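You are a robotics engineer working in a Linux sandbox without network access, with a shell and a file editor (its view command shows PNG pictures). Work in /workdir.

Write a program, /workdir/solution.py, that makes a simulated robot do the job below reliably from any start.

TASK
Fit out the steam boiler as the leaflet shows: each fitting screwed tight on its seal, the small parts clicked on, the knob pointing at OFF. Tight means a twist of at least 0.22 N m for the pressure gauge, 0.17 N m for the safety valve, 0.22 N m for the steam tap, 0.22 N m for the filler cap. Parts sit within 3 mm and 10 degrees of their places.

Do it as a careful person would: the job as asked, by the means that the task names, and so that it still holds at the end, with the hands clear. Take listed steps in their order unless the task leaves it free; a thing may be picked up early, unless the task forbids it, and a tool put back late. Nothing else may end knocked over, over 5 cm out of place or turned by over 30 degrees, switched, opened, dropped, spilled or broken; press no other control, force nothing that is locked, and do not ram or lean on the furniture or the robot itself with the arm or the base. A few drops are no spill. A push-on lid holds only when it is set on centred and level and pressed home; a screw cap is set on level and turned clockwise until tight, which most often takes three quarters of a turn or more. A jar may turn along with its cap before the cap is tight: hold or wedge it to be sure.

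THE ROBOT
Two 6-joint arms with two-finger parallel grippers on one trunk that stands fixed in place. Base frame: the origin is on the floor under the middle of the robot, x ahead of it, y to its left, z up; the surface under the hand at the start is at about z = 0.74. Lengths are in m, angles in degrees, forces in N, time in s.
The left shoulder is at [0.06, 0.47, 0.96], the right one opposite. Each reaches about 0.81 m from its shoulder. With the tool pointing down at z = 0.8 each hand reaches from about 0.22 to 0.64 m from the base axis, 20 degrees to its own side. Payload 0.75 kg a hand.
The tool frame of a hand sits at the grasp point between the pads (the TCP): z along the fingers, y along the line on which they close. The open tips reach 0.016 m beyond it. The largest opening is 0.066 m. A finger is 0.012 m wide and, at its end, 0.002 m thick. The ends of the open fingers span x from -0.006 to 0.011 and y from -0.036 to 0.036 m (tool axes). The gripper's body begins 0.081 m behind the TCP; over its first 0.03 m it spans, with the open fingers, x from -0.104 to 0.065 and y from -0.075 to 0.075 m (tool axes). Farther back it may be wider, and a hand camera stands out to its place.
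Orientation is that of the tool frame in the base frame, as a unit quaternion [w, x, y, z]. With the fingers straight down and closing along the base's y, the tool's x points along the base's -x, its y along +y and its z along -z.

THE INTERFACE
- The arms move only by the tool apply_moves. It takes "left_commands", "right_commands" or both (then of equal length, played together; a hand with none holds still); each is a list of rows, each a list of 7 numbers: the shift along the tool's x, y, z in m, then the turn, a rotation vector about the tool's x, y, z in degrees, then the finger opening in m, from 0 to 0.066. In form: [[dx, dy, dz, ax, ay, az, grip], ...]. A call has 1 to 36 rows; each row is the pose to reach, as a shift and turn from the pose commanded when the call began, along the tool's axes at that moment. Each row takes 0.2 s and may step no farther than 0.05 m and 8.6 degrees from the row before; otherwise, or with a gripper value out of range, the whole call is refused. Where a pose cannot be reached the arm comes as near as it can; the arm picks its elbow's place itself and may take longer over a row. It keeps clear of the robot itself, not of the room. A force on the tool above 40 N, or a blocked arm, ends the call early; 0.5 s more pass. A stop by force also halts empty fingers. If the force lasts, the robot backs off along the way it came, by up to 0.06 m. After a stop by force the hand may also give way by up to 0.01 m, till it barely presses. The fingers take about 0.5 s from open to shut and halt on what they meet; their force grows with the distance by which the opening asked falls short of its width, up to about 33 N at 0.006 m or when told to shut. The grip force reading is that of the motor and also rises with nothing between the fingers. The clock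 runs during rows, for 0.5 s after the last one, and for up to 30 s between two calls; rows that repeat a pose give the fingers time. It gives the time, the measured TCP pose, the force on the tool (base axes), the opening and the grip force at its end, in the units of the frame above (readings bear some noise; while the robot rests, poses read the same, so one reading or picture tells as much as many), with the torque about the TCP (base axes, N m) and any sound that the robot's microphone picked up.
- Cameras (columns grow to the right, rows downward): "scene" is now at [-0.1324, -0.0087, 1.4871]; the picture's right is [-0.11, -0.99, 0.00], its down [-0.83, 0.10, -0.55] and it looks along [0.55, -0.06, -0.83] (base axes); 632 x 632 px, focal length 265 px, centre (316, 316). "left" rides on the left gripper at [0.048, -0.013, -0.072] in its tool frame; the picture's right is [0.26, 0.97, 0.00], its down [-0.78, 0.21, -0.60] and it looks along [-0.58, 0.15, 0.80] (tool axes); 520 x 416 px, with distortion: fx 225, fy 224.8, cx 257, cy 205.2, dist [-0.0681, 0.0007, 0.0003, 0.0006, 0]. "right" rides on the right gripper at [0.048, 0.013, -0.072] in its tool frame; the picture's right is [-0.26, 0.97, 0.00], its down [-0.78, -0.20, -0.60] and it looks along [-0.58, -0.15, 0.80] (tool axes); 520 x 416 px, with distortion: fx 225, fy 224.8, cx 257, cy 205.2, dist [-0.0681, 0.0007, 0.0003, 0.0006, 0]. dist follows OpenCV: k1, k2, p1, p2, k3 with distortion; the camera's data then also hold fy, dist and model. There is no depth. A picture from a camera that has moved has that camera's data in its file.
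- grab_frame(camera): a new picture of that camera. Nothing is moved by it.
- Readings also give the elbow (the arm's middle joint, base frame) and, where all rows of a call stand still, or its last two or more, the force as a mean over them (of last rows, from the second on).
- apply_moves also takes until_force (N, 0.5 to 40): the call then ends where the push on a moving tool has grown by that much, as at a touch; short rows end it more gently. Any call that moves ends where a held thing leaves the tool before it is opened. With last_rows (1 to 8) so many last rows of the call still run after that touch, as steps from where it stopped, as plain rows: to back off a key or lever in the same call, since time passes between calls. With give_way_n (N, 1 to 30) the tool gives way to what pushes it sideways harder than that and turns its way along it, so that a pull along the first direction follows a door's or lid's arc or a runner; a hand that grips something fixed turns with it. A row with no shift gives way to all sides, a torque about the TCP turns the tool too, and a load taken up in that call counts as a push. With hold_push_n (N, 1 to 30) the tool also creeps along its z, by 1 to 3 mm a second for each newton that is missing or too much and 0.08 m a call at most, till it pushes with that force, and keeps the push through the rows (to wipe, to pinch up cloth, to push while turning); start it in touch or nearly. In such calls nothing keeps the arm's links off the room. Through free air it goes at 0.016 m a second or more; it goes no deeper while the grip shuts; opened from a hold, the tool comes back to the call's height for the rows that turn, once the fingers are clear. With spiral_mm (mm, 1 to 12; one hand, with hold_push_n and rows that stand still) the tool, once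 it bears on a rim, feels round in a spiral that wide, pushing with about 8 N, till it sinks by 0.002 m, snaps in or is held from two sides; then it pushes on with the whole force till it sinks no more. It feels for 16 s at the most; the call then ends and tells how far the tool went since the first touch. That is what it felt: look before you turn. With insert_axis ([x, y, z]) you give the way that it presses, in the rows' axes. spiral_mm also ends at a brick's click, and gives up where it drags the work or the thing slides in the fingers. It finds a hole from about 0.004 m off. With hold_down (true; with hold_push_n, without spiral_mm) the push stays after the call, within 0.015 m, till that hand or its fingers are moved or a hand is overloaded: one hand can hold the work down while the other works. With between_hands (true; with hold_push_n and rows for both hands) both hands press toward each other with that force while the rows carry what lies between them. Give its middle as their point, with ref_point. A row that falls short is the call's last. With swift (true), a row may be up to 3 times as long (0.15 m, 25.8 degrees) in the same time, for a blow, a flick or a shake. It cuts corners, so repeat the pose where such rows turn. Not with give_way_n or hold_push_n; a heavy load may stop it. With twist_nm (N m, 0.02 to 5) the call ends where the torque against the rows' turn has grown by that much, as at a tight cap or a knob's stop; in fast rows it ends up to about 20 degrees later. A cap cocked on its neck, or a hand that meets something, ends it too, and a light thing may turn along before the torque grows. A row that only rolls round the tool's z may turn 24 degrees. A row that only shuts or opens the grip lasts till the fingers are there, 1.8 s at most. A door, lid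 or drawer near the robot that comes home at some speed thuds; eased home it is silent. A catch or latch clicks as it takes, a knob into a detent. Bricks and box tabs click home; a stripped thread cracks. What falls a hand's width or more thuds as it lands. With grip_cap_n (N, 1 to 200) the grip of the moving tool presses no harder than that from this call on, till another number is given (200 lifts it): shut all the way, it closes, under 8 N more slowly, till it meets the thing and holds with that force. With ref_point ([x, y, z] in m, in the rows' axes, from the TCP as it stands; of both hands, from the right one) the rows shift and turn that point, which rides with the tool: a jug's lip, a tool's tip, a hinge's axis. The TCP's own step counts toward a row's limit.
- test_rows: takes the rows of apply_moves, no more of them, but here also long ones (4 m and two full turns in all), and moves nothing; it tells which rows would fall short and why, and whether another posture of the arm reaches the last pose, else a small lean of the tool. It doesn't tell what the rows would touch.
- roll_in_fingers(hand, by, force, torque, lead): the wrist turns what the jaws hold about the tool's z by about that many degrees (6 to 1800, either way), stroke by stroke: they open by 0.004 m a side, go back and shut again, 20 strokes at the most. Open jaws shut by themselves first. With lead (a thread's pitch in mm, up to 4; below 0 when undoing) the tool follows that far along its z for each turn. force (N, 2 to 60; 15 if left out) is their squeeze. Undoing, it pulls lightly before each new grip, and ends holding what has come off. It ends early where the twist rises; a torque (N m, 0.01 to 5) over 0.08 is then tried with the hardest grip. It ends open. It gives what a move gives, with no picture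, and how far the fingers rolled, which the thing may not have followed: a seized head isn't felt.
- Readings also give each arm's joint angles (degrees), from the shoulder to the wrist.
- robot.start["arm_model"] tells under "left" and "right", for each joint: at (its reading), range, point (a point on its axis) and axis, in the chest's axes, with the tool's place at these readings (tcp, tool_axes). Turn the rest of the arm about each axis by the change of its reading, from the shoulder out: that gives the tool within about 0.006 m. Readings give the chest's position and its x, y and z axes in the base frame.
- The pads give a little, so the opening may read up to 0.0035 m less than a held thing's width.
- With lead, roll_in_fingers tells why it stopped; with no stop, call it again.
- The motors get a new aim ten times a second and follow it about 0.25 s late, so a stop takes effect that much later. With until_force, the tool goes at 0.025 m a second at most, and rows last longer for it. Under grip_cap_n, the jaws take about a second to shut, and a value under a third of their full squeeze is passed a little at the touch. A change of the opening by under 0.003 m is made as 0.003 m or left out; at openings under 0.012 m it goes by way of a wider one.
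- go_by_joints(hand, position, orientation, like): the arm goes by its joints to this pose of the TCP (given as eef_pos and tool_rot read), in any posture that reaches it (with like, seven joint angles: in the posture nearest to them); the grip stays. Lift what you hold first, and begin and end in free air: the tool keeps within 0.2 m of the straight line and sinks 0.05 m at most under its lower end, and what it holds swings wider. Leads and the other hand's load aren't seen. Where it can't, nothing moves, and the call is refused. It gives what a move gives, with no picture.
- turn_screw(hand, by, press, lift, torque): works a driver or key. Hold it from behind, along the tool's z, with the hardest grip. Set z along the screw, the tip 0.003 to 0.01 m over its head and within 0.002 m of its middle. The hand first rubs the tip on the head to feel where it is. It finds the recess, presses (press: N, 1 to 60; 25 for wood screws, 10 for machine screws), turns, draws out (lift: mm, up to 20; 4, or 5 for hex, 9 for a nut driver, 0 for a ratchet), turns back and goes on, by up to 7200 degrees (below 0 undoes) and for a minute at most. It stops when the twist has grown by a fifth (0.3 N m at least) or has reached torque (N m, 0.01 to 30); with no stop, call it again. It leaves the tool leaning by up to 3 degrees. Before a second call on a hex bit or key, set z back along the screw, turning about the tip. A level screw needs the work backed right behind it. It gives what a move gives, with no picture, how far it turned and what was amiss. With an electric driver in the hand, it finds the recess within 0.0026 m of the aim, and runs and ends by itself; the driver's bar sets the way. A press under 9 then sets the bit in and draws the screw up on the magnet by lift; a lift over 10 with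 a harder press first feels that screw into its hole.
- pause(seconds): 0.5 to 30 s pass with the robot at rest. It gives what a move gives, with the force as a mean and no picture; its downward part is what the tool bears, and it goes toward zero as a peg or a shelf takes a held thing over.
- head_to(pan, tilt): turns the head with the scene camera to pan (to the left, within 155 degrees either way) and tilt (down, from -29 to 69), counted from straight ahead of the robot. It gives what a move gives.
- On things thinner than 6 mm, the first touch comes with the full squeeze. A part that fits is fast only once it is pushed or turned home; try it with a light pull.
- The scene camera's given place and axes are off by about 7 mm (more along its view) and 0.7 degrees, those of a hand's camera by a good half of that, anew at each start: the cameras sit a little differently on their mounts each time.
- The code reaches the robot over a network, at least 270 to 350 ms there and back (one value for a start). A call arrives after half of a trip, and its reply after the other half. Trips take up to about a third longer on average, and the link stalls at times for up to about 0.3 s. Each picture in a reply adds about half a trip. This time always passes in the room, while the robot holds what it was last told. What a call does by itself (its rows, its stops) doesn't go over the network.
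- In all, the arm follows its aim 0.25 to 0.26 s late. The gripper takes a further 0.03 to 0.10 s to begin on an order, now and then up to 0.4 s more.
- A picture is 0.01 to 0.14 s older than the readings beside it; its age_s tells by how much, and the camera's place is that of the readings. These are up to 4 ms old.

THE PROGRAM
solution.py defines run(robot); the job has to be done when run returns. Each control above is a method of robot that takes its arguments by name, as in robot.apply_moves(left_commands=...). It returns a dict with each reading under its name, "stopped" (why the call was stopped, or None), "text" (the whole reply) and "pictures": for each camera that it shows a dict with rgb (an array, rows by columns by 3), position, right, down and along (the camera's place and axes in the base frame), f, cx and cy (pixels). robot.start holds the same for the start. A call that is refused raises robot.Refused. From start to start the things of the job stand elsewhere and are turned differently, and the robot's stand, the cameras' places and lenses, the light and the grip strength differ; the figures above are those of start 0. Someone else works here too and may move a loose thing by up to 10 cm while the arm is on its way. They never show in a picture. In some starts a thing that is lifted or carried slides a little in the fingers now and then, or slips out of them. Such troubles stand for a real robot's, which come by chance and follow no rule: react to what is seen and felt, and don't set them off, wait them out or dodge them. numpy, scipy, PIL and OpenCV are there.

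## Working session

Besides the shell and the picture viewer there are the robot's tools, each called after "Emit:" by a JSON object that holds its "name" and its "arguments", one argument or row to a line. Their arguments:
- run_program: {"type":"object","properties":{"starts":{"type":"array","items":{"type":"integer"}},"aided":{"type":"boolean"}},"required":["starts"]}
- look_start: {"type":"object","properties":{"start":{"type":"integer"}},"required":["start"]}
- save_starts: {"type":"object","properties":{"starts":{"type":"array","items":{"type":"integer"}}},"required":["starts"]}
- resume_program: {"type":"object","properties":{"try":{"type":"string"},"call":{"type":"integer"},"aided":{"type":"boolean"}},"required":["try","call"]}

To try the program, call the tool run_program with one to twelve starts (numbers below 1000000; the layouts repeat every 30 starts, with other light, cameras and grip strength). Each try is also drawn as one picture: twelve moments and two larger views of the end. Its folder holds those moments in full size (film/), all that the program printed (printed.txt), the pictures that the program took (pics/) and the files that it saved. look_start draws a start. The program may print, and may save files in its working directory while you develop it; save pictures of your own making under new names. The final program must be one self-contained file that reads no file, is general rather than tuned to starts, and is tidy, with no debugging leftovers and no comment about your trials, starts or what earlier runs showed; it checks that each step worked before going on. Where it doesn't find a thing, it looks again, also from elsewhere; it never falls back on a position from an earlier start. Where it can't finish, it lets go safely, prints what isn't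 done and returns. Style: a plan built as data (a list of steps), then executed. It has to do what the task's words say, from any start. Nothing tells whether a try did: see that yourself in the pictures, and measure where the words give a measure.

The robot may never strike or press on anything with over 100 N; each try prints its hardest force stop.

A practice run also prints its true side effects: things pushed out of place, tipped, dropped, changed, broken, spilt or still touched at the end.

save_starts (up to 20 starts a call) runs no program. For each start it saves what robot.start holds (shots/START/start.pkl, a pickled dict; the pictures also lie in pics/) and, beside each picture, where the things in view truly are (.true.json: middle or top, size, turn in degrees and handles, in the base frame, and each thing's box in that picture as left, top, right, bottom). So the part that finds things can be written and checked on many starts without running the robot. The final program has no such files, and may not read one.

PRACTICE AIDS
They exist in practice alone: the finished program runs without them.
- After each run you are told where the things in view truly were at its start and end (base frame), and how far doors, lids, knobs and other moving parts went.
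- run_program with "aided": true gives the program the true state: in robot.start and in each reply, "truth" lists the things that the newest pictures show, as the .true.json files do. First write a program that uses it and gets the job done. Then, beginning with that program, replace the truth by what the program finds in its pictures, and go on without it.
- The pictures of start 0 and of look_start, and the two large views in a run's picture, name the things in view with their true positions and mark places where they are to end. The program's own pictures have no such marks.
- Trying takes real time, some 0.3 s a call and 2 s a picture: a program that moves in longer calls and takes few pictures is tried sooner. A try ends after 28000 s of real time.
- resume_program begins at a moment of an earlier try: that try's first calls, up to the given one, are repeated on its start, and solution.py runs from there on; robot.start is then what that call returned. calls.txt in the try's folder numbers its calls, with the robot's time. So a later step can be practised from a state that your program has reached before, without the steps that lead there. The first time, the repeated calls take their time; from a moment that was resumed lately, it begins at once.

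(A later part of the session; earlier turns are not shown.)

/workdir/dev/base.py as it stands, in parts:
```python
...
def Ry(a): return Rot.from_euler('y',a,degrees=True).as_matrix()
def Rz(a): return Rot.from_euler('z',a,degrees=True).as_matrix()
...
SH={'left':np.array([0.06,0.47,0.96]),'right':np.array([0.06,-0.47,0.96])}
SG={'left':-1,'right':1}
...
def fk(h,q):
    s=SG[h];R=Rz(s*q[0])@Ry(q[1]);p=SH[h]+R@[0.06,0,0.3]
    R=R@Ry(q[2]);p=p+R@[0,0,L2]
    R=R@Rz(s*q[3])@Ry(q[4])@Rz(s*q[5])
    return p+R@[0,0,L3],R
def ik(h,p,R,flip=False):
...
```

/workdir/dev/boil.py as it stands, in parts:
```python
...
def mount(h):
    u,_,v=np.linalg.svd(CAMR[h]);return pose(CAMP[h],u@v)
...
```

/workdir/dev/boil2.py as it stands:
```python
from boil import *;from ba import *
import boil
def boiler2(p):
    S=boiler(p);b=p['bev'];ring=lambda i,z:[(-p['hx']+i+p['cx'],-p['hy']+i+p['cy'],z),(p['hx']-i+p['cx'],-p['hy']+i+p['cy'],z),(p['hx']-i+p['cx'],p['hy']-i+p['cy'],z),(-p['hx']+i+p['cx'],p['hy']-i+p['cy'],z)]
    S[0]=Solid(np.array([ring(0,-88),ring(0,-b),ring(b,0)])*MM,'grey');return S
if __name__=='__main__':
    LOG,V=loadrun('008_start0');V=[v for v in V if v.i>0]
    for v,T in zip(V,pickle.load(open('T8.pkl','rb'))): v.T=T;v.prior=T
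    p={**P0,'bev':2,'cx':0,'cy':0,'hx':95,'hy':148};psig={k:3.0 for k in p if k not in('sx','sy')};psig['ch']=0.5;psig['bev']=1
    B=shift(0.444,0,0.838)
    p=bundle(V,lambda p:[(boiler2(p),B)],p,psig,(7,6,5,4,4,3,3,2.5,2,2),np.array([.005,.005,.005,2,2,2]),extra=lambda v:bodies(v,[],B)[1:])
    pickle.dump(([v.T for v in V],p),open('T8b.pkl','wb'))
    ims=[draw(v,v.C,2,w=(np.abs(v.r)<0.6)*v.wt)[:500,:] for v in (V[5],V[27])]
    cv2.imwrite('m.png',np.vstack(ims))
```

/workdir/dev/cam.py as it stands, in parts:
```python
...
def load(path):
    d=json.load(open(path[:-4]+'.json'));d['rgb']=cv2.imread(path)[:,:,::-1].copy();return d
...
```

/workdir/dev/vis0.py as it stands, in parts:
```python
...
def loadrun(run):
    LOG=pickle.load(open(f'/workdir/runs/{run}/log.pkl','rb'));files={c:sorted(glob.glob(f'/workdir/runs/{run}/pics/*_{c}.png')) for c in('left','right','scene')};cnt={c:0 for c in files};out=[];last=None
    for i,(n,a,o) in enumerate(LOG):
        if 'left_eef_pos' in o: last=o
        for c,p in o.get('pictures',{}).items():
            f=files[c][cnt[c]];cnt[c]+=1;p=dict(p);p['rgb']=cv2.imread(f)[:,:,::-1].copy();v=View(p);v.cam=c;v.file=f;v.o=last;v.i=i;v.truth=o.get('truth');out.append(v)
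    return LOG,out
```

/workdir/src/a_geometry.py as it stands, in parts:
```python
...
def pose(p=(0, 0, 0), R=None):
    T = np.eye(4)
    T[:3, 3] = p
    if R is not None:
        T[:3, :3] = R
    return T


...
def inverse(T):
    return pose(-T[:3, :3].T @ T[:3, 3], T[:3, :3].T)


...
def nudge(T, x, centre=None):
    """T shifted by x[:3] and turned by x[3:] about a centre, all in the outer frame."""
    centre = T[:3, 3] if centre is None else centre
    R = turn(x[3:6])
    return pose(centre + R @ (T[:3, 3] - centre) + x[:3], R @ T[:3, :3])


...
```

View /workdir/dev/m.png

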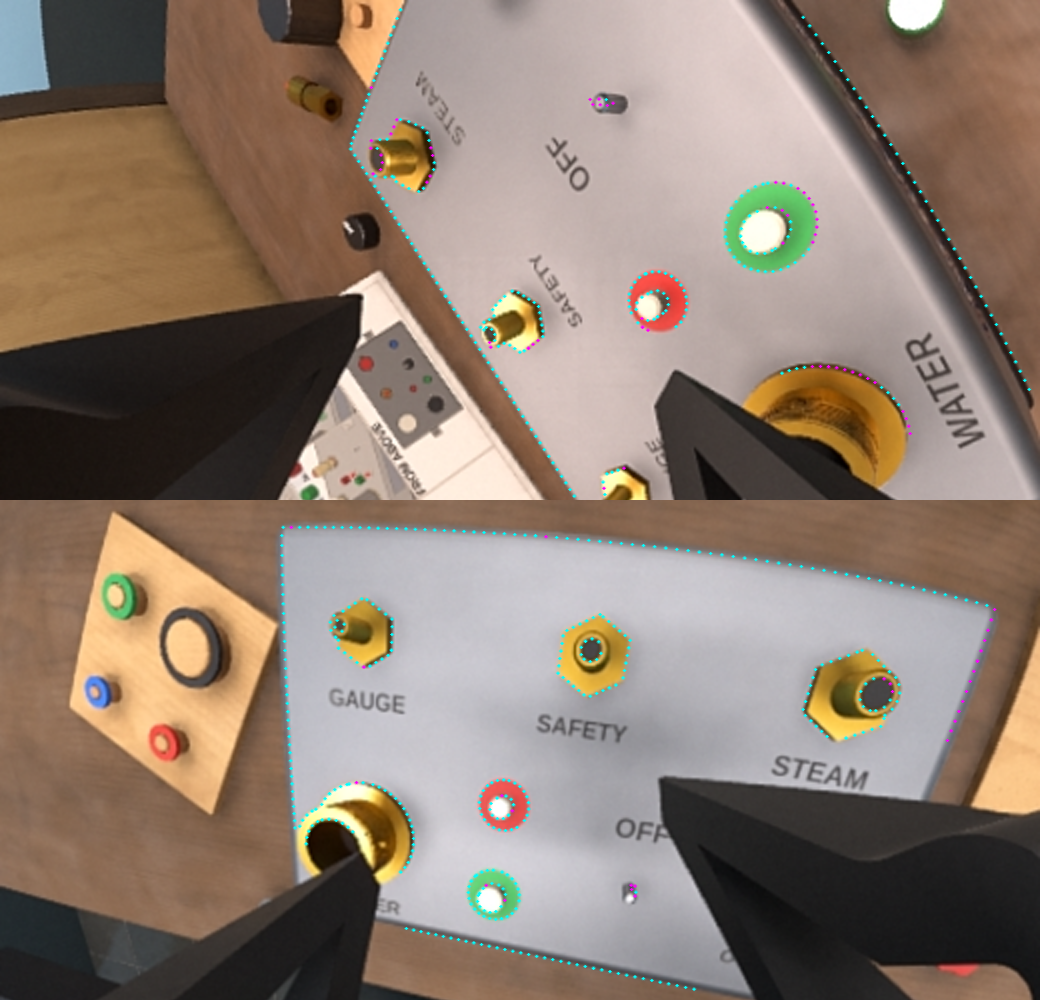

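```bash
cd /workdir/dev; cat > kin.py <<'E'
from boil2 import *
from base import fk,ik,q6,Rz,Ry,SG,SH
from scipy.optimize import least_squares
def chain(h,q):
    s=SG[h];R=Rz(s*q[0]);ax=[np.array([0,0,s*1.])];o=[SH[h]]
    ax.append(R[:,1]);o.append(SH[h]);R=R@Ry(q[1]);e=SH[h]+R@[0.06,0,0.3]
    ax.append(R[:,1]);o.append(e);R=R@Ry(q[2]);w=e+R@[0,0,0.3]
    ax.append(s*R[:,2]);o.append(w);R=R@Rz(s*q[3]);ax.append(R[:,1]);o.append(w);R=R@Ry(q[4]);ax.append(s*R[:,2]);o.append(w);R=R@Rz(s*q[5])
    return np.array(ax),np.array(o),e,w,R
def grav(h,q):
    ax,o,e,w,R=chain(h,q);t=np.zeros(6)
    for m,c,n in((0.80,SH[h]+0.75*(e-SH[h]),2),(0.80,e+0.35*(w-e),3),(0.32,e+0.92*(w-e),4),(0.41,w+R[:,2]*0.05,5),(0.45,w+R@[-0.02,0,0.10],6)):
        for j in range(n): t[j]+=ax[j]@np.cross(c-o[j],[0,0,-9.81*m])
    return t
if __name__=='__main__':
    LOG,V=loadrun('008_start0');V=[v for v in V if v.i>0];Ts,p=pickle.load(open('T8b.pkl','rb'))
    for v,T in zip(V,Ts):
        v.T=T;v.tool=v.read@inverse(mount(v.cam));v.q=ik(v.cam,v.tool[:3,3],v.tool[:3,:3]);v.g=grav(v.cam,v.q)
    B=np.array([0.444,0,0.838])
    def res(x,mode):
        r=[]
        for v in V:
            y=x[5:].reshape(2,-1)[int(v.cam=='right')]
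            q=v.q+y[:6]
            if mode>=1: q=q+y[12:18]*v.g
            if mode>=2: q=q+y[18:24]*np.tanh(v.g/0.05)
            p_,R=fk(v.cam,q);T=pose(p_,R)@nudge(mount(v.cam),y[6:12]*[1e-3,1e-3,1e-3,1,1,1])
            Tt=v.T.copy();Tt[:3,3]=B+(Tt[:3,3]-B)*(1+x[3]/100)+x[:3]/1000
            r.append(gap(Tt,T)*[1000,1000,1000,4,4,4])
        y=x[5:].reshape(2,-1);pri=np.r_[[3]*6,[4]*3,[.5]*3,[1]*6,[1]*6]
        return np.r_[np.ravel(r),(y/pri).ravel()]
    for mode in range(3):
        s=least_squares(res,np.zeros(5+48),args=(mode,),loss='soft_l1');r=s.fun[:6*len(V)].reshape(-1,6)/[1,1,1,4,4,4]
        print(mode,'rms',np.sqrt((r**2).mean(0)),'B',s.x[:4]);print(s.x[5:].reshape(2,4,6))
    for v,a in zip(V,r): print(v.cam[0],np.round(v.q),np.round(v.g,2),np.round(a,1))
E
python3 kin.py
```

```text
0 rms [1.653 1.109 2.178 0.403 0.607 0.147] B [-9.719  5.251  6.85  -1.729]
[[[ 1.121  0.355 -0.728 -2.552  1.361 -1.334]
  [ 0.355  0.105  2.57  -0.081 -0.007  0.031]
  [ 0.    -0.    -0.    -0.    -0.     0.   ]
  [ 0.     0.     0.    -0.    -0.     0.   ]]

 [[ 0.541  0.103 -0.624 -0.871  1.207  4.026]
  [-0.342  0.304 -3.02  -0.183  0.157  0.062]
  [ 0.     0.     0.     0.     0.     0.   ]
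  [ 0.     0.     0.     0.     0.     0.   ]]]
1 rms [1.691 1.014 2.053 0.435 0.56  0.154] B [-7.914  5.095  4.186 -1.811]
[[[ 0.965  1.503  1.002 -2.482  1.226 -1.496]
  [ 0.517  0.235  1.07  -0.103 -0.024  0.032]
  [-0.    -0.062 -0.419 -0.363 -1.088 -0.035]
  [-0.    -0.     0.    -0.     0.     0.   ]]

 [[ 0.37   0.944 -0.74  -0.809  0.835  3.845]
  [-0.408  0.214 -3.172 -0.155  0.158  0.062]
  [-0.    -0.056  0.035  0.063 -0.127  0.23 ]
  [ 0.     0.     0.     0.     0.     0.   ]]]
2 rms [1.69  1.035 2.062 0.422 0.559 0.155] B [-8.016  5.133  4.73  -1.832]
[[[ 0.971  1.351  0.875 -2.497  1.332 -1.481]
  [ 0.595  0.22   0.761 -0.101  0.002  0.032]
  [ 0.    -0.06  -0.424 -0.063 -1.139 -0.034]
  [-0.     0.138  0.094 -0.11  -0.038  0.072]]

 [[ 0.383  0.859 -0.779 -0.815  1.53   3.871]
  [-0.326  0.196 -3.483 -0.161  0.207  0.063]
  [ 0.    -0.057  0.053  0.    -0.044  0.019]
  [-0.     0.092 -0.084 -0.056 -0.706  0.158]]]
l [  49.   41.   53.    0.   47. -152.] [ 0.   10.69  4.56 -0.04  0.34 -0.03] [-0.2  0.9 -0.2 -0.1 -0.   0.1]
l [  39.   30.   65.    0.   76. -112.] [ 0.    9.38  4.27 -0.08  0.07 -0.01] [ 2.7  3.  -6.  -1.5  1.2 -0.1]
l [ 49.  -4. 112.   0.  37.   9.] [0.   5.45 4.47 0.01 0.44 0.01] [-0.5 -0.3 -0.1  0.1  0.   0.1]
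l [ 56.  25.  66.   0.  73. -29.] [ 0.    9.03  4.49 -0.05  0.26 -0.01] [-2.8  0.3 -6.5 -0.3 -1.1  0.2]
l [  48.   40.   44.    0.   72. -102.] [ 0.   10.49  4.45 -0.09  0.25 -0.04] [-0.1 -0.3 -0.2  0.1 -0.1  0.1]
l [51. 17. 97.  0. 25. 84.] [0.   7.97 4.29 0.08 0.43 0.06] [-0.9  0.1 -3.6 -0.  -0.8 -0.1]
l [58. 24. 77.  0. 52. 15.] [0.   9.01 4.52 0.02 0.37 0.01] [ 0.5 -0.6  0.1  0.2  0.2  0.1]
l [ 51.  17.  82.   0.  51. -96.] [ 0.    8.12  4.48 -0.09  0.31 -0.04] [ 0.2 -0.4  0.6  0.2  0.1 -0. ]
l [57. 33. 64. -0. 79. -2.] [ 0.    9.73  4.33 -0.    0.14 -0.  ] [ 0.4 -0.6  0.5  0.1  0.2  0.2]
l [ 40.   4. 103.   1.  45.  -8.] [ 0.    6.5   4.41 -0.01  0.38 -0.  ] [ 0.1  0.7 -1.5 -0.3 -0.  -0.3]
l [ 46.  34.  67.   0.  42. 159.] [0.   9.99 4.46 0.03 0.32 0.02] [-0.4  0.5  0.5 -0.1 -0.   0. ]
l [ 41.   0. 116.   1.  29. -35.] [ 0.    5.77  4.21 -0.05  0.43 -0.03] [ 0.2 -0.7  0.3 -0.1 -0.1 -0.2]
l [ 42.  30.  69.   0.  50. 156.] [0.   9.56 4.43 0.03 0.26 0.02] [-0.9  0.1  0.8  0.1 -0.   0. ]
l [  50.   41.   46.    0.   71. -119.] [ 0.   10.52  4.42 -0.08  0.2  -0.03] [-0.  -0.2  0.   0.1 -0.   0.1]
l [ 46.  -6. 117.   0.  37. -10.] [ 0.    5.13  4.35 -0.01  0.41 -0.01] [ 1.   2.1 -0.5 -0.4 -0.  -0.5]
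l [  54.   13.   98.   -0.   30. -150.] [ 0.    7.42  4.29 -0.04  0.34 -0.03] [-1.3 -0.4  0.6  0.  -0.3  0. ]
l [ 41.  23.  76.   0.  43. 158.] [0.   8.82 4.51 0.03 0.33 0.02] [-1.5 -0.4  1.   0.2 -0.1  0. ]
l [58. 28. 76. -0. 52. 79.] [0.   9.25 4.39 0.08 0.28 0.04] [ 0.6 -0.5  2.2  0.2  0.5  0. ]
l [  41.   27.   69.    0.   82. -107.] [ 0.    9.02  4.18 -0.09 -0.01 -0.  ] [ 5.3  4.6 -3.9 -1.9  1.4 -0.5]
l [58. 20. 88. -0. 36. 27.] [0.   8.48 4.46 0.04 0.44 0.02] [ 0.6 -0.7  0.8  0.3  0.2  0.1]
l [ 38.  24.  68.   0.  60. -64.] [ 0.    9.07  4.55 -0.08  0.33 -0.04] [-3.4 -0.5 -0.   0.3 -0.6  0.1]
l [52. 24. 75. -0. 62. 25.] [0.   8.96 4.46 0.04 0.29 0.01] [ 0.3 -0.5  0.3  0.2  0.2  0.1]
r [  37.    9.  102.    0.   36. -147.] [ 0.    6.91  4.26 -0.05  0.3  -0.03] [ 5.8  0.3  0.8  0.1  2.  -0. ]
r [ 50.  36.  54.   0.  82. -34.] [ 0.   10.05  4.38 -0.05  0.16 -0.01] [ 0.7  0.4  0.  -0.3  0.2 -0.1]
r [ 52.  30.  60.   0.  81. -71.] [ 0.    9.48  4.35 -0.09  0.13 -0.01] [ 0.9  0.3  0.2 -0.2  0.2 -0.1]
r [52. 25. 77.  0. 69. -2.] [ 0.    8.91  4.33 -0.01  0.19 -0.  ] [-0.5  0.2 -5.   0.1 -0.9  0.3]
r [  44.   13.   90.    0.   65. -108.] [ 0.    7.38  4.23 -0.09  0.11 -0.02] [ 2.7 -0.8 -1.   0.3  0.8  0.1]
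r [  52.   42.   44.    0.   75. -153.] [ 0.   10.58  4.34 -0.04  0.12 -0.01] [-0.4 -0.1 -0.  -0.  -0.3 -0.2]
r [48. 26. 76.  0. 64. 14.] [0.   9.03 4.36 0.02 0.23 0.01] [-0.4 -0.2 -0.4 -0.1 -0.  -0.1]
r [  41.   -1.  111.    1.   31. -100.] [ 0.    5.72  4.38 -0.09  0.4  -0.06] [-0.3  0.8 -0.2  0.  -0.   0.1]
r [ 46.  15.  96.   1.  29. -32.] [ 0.    7.88  4.41 -0.05  0.47 -0.03] [ 0.1 -0.   0.9  0.   0.1  0.1]
r [ 46.  18.  83.   0.  68. -70.] [ 0.    8.06  4.31 -0.08  0.16 -0.02] [-1.  -0.8 -2.6  0.4 -0.3  0.1]
r [  43.   -6.  114.    0.   36. -149.] [ 0.    5.08  4.3  -0.04  0.31 -0.03] [-0.3 -0.1 -0.9  0.2 -0.   0.1]
r [54. 22. 81.  0. 44. 47.] [0.   8.75 4.51 0.06 0.4  0.03] [ 0.2 -0.2  1.4 -0.1  0.1  0. ]
r [ 40.  30.  67.   0.  78. -35.] [ 0.    9.41  4.31 -0.05  0.12 -0.  ] [ 2.9 -0.1 -1.8  0.2  1.1  0. ]
r [54. 30. 62.  0. 83. 71.] [0.   9.43 4.3  0.08 0.08 0.01] [ 0.6  0.1  0.4 -0.1  0.1 -0.1]
r [ 46.   2. 115.   0.  33. -62.] [ 0.    5.91  4.14 -0.07  0.36 -0.04] [-1.9  0.3  1.1 -0.1 -0.3 -0. ]
r [40. 18. 78.  0. 67. -5.] [ 0.    8.27  4.47 -0.01  0.27 -0.  ] [-1.8 -0.9 -3.5  0.4 -0.4  0.1]
r [48. 28. 67.  0. 68. 61.] [0.   9.3  4.43 0.07 0.23 0.02] [ 0.   0.6 -0.  -0.3  0.1 -0. ]
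r [ 50.  35.  53.   0.  89. -57.] [ 0.    9.86  4.31 -0.08  0.09 -0.  ] [-0.4  0.7  0.3 -0.2 -0.2 -0.1]
r [  42.   31.   64.    0.   78. -134.] [ 0.    9.47  4.22 -0.07  0.02 -0.01] [ 1.6  1.   3.6 -0.5  0.2  0. ]
r [ 49.   8. 101.   0.  39. -47.] [ 0.    6.97  4.39 -0.06  0.39 -0.03] [-0.5 -0.   0.7 -0.1 -0.  -0. ]
r [ 48.  23.  79.   0.  64. -39.] [ 0.    8.7   4.36 -0.06  0.23 -0.01] [-0.1 -0.1  0.2 -0.2  0.1  0. ]
r [ 60.  38.  57.   0.  61. 111.] [ 0.   10.33  4.42  0.08  0.22  0.03] [ 0.1 -1.5  0.8  0.5 -0.1  0.1]
```

```bash
cd /workdir && ls -la . dev src runs && cat dev/base.py
```

```text
.:
total 44
drwxr-xr-x  8 agent agent 4096 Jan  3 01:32 .
drwxr-xr-x 22 root  root  4096 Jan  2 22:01 ..
drwxr-xr-x  2 agent agent 4096 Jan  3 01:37 dev
drwxr-xr-x  2 agent agent 4096 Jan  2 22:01 pics
drwxr-xr-x  8 agent agent 4096 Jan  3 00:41 runs
drwxr-xr-x 34 agent agent 4096 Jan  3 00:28 shots
-rw-r--r--  1 agent agent 7461 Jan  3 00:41 solution.py
drwxr-xr-x  2 agent agent 4096 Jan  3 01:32 src
drwxr-xr-x  3 agent agent 4096 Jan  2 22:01 start0
-rw-r--r--  1 agent agent  544 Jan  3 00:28 tab.py

dev:
total 1604
drwxr-xr-x 2 agent agent    4096 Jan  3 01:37 .
drwxr-xr-x 8 agent agent    4096 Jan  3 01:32 ..
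-rw-r--r-- 1 agent agent    7162 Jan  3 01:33 T8.pkl
-rw-r--r-- 1 agent agent    8490 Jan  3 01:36 T8b.pkl
-rw-r--r-- 1 agent agent    2558 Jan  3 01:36 ba.py
-rw-r--r-- 1 agent agent    6010 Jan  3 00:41 base.py
-rw-r--r-- 1 agent agent    3098 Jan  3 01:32 boil.py
-rw-r--r-- 1 agent agent     981 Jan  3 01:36 boil2.py
-rw-r--r-- 1 agent agent     995 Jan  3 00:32 cam.py
-rw-r--r-- 1 agent agent     644 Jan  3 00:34 e1.py
-rw-r--r-- 1 agent agent     643 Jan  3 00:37 e2.py
-rw-r--r-- 1 agent agent    1451 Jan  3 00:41 e3.py
-rw-r--r-- 1 agent agent    1964 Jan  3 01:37 kin.py
-rw-r--r-- 1 agent agent 1124920 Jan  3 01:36 m.png
-rw-r--r-- 1 agent agent  421073 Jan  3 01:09 m2.png
-rw-r--r-- 1 agent agent     792 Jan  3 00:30 mont.py
-rw-r--r-- 1 agent agent    1438 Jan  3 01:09 t1.py
-rw-r--r-- 1 agent agent     767 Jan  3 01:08 t2.py
-rw-r--r-- 1 agent agent     896 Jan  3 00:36 top.py
-rw-r--r-- 1 agent agent    7330 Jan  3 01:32 vis0.py

runs:
total 32
drwxr-xr-x 8 agent agent 4096 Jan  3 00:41 .
drwxr-xr-x 8 agent agent 4096 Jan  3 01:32 ..
drwxr-xr-x 3 agent agent 4096 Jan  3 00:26 002_start1
drwxr-xr-x 4 agent agent 4096 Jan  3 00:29 004_start0
drwxr-xr-x 4 agent agent 4096 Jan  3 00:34 005_start0
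drwxr-xr-x 4 agent agent 4096 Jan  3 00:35 006_start0
drwxr-xr-x 4 agent agent 4096 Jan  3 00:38 007_start0
drwxr-xr-x 4 agent agent 4096 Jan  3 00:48 008_start0

src:
total 16
drwxr-xr-x 2 agent agent 4096 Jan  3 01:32 .
drwxr-xr-x 8 agent agent 4096 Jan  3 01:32 ..
-rw-r--r-- 1 agent agent 4724 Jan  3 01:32 a_geometry.py
import numpy as np, json, pickle, cv2
from scipy.spatial.transform import Rotation as Rot
def q2R(q): return Rot.from_quat([q[1],q[2],q[3],q[0]]).as_matrix()
def R2q(R):
    q=Rot.from_matrix(R).as_quat(); return [float(q[3]),float(q[0]),float(q[1]),float(q[2])]
DOWN=np.diag([-1.,1,-1])
def Rx(a): return Rot.from_euler('x',a,degrees=True).as_matrix()
def Ry(a): return Rot.from_euler('y',a,degrees=True).as_matrix()
def Rz(a): return Rot.from_euler('z',a,degrees=True).as_matrix()
def rv(R): return Rot.from_matrix(R).as_rotvec(degrees=True)
def Rv(v): return Rot.from_rotvec(v,degrees=True).as_matrix()
SH={'left':np.array([0.06,0.47,0.96]),'right':np.array([0.06,-0.47,0.96])}
SG={'left':-1,'right':1}
L1=np.hypot(0.3,0.06);A1=np.degrees(np.arctan2(0.06,0.3));L2=0.3;L3=0.2
LO=np.array([-175,-104,2,-175,-105,-175.]);HI=np.array([175,70,178,175,126,175.])
def fk(h,q):
    s=SG[h];R=Rz(s*q[0])@Ry(q[1]);p=SH[h]+R@[0.06,0,0.3]
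    R=R@Ry(q[2]);p=p+R@[0,0,L2]
    R=R@Rz(s*q[3])@Ry(q[4])@Rz(s*q[5])
    return p+R@[0,0,L3],R
def ik(h,p,R,flip=False):
    s=SG[h];w=np.array(p)-R[:,2]*L3-SH[h];d=np.linalg.norm(w)
    c=(d*d-L1*L1-L2*L2)/(2*L1*L2)
    if abs(c)>1: return None
    e=np.arccos(c);a=np.arctan2(np.hypot(w[0],w[1]),w[2])-np.arctan2(L2*np.sin(e),L1+L2*c)
    q1=np.degrees(np.arctan2(w[1],w[0]));q2=np.degrees(a)-A1;q3=np.degrees(e)+A1
    M=(Rz(q1)@Ry(q2+q3)).T@R
    q4,q5,q6=Rot.from_matrix(M).as_euler('ZYZ',degrees=True)
    if flip: q4,q5,q6=(q4+360)%360-180,-q5,(q6+360)%360-180
    return np.array([s*q1,q2,q3,s*q4,q5,s*q6])
def ok(q,m=2): return q is not None and np.all(q>LO+m) and np.all(q<HI-m)
def q6(o,h): a=o[h+'_joint angles']; return np.array(a[:2]+a[3:])
CAMP={'left':np.array([0.048,-0.013,-0.072]),'right':np.array([0.048,0.013,-0.072])}
class A:
    def __init__(s,robot,h):
        s.r=robot;s.h=h;s.p=np.array(robot.start[h+'_eef_pos']);s.R=q2R(robot.start[h+'_tool_rot']);s.g=0.066;s.o=robot.start
    def go(s,p=None,R=None,step=0.035,g=None,hold=0,**k):
        p=s.p if p is None else np.array(p,float);R=s.R if R is None else R
        if g is not None: s.g=g
        d=s.R.T@(p-s.p); r=rv(s.R.T@R)
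        n=int(max(1,np.ceil(np.linalg.norm(d)/step),np.ceil(np.linalg.norm(r)/8)))
        if not k:
          for i in range(n):
            if not ok(ik(s.h,s.p+(p-s.p)*(i+1)/n,s.R@Rv(r*(i+1)/n))): print('UNREACHABLE',s.h,p,i,n);return None
        rows=[list(d*(i+1)/n)+list(r*(i+1)/n)+[s.g] for i in range(n)];rows+=[rows[-1]]*hold
        o=s.r.apply_moves(**{s.h+'_commands':rows},**k);s.o=o
        s.p=p;s.R=R;s.show(o)
        return o
    def show(s,o):
        h=s.h
        extra=[l for l in o['text'].split('\n') if not l.startswith(('left_','right_','chest','head pan','time','left joints allow','right joints allow'))]
        print('%6.1f'%o['time'],h[0],o[h+'_eef_pos'],'err',np.round((o[h+'_eef_pos']-s.p)*1000,1),np.round(rv(q2R(o[h+'_tool_rot'])@s.R.T),1),'F',o[h+'_contact_force'],'T',o[h+'_ft_torque'],'g',o[h+'_gripper_width'],o[h+'_grasp_force'],extra or '')
    def snap(s):
        return s.r.grab_frame(camera=s.h)
def outward(h,p,tilt,roll=0):
    d=np.array(p)-SH[h];a=np.degrees(np.arctan2(d[1],d[0]))
    return Rz(a)@Ry(-tilt)@DOWN@Rz(roll)
CAMR={'left':np.array([[0.2572,0.9663,0.0],[-0.7755,0.2064,-0.5966],[-0.5765,0.1534,0.8026]]).T,
      'right':np.array([[-0.2572,0.9663,0.0],[-0.7755,-0.2064,-0.5966],[-0.5765,-0.1534,0.8026]]).T}
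def jgo(s,q1,g=None,verbose=True):
    """joint-space move through rows"""
    if g is not None: s.g=g
    qm=q6(s.o,s.h);c=[ik(s.h,s.p,s.R,f) for f in (False,True)]
    q0=min([x for x in c if x is not None],key=lambda x:np.abs(x-qm).sum())
    P=[fk(s.h,q0+(q1-q0)*t) for t in np.linspace(0,1,400)]
    W=[];lp,lR=s.p,s.R
    for i,(p,R) in enumerate(P):
        if i==len(P)-1 or np.linalg.norm(p-lp)>0.035 or np.linalg.norm(rv(lR.T@R))>7: W.append((p,R));lp,lR=p,R
    while W:
        n=0
        while n<min(36,len(W)) and np.linalg.norm(rv(s.R.T@W[n][1]))<170: n+=1
        rows=[list(s.R.T@(p-s.p))+list(rv(s.R.T@R))+[s.g] for p,R in W[:n]]
        o=s.r.apply_moves(**{s.h+'_commands':rows});s.o=o;s.p,s.R=W[n-1];W=W[n:]
    if verbose: s.show(o)
    return o
A.jgo=jgo
def to(s,p,R,g=None):
    q=ik(s.h,p,R)
    if not ok(q): print('UNREACHABLE',s.h,p,q);return None
    return s.jgo(q,g)
A.to=to
def toolforcam(h,pc,target,up):
    z=np.array(target,float)-pc;z/=np.linalg.norm(z);x=np.cross(z,up);x/=np.linalg.norm(x);y=np.cross(z,x)
    Rc=np.c_[x,y,z];R=Rc@CAMR[h].T;u,_,v=np.linalg.svd(R);R=u@v
    return pc-R@CAMP[h],R
def byj(s,p,R,q=None):
    k={} if q is None else {'like':[float(x) for x in list(q[:2])+[0]+list(q[2:])]}
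    try: o=s.r.go_by_joints(hand=s.h,position=[float(x) for x in p],orientation=R2q(R),**k)
    except s.r.Refused as e: print('REFUSED',e);return None
    s.o=o;s.p=np.array(p,float);s.R=R;s.show(o);return o
A.byj=byj
_show=A.show
def show(s,o):
    _show(s,o)
    if o['stopped'] or 'out of reach' in o['text']:
        s.p=np.array(o[s.h+'_eef_pos']);s.R=q2R(o[s.h+'_tool_rot'])
A.show=show
LOG=[]
class Rec:
    def __init__(s,r): s._r=r;s.start=r.start;s.Refused=r.Refused;LOG.append(('start',{},s._strip(r.start)))
    def _strip(s,o):
        d={k:v for k,v in o.items() if k!='pictures'}
        d['pictures']={c:{k:v for k,v in p.items() if k!='rgb'} for c,p in o.get('pictures',{}).items()};return d
    def __getattr__(s,n):
        def f(**k):
            o=getattr(s._r,n)(**k);LOG.append((n,k,s._strip(o)));return o
        return f
def note(tag,**k): LOG.append(('note:'+tag,k,{}))
def run(robot):
    try: main(Rec(robot))
    finally: pickle.dump(LOG,open('log.pkl','wb'))
def settle(s,p,R,n=3,tol=0.002):
    """bring the measured pose to p,R"""
    for i in range(n):
        o=s.o;e=np.array(p)-o[s.h+'_eef_pos'];r=rv(R@q2R(o[s.h+'_tool_rot']).T)
        if np.linalg.norm(e)<tol: break
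        s.go(s.p+e,Rv(r)@s.R,hold=2)
A.settle=settle
A.show0=A.show
def quiet(s,o):
    if o['stopped'] or 'out of reach' in o['text']: s.show0(o)
```

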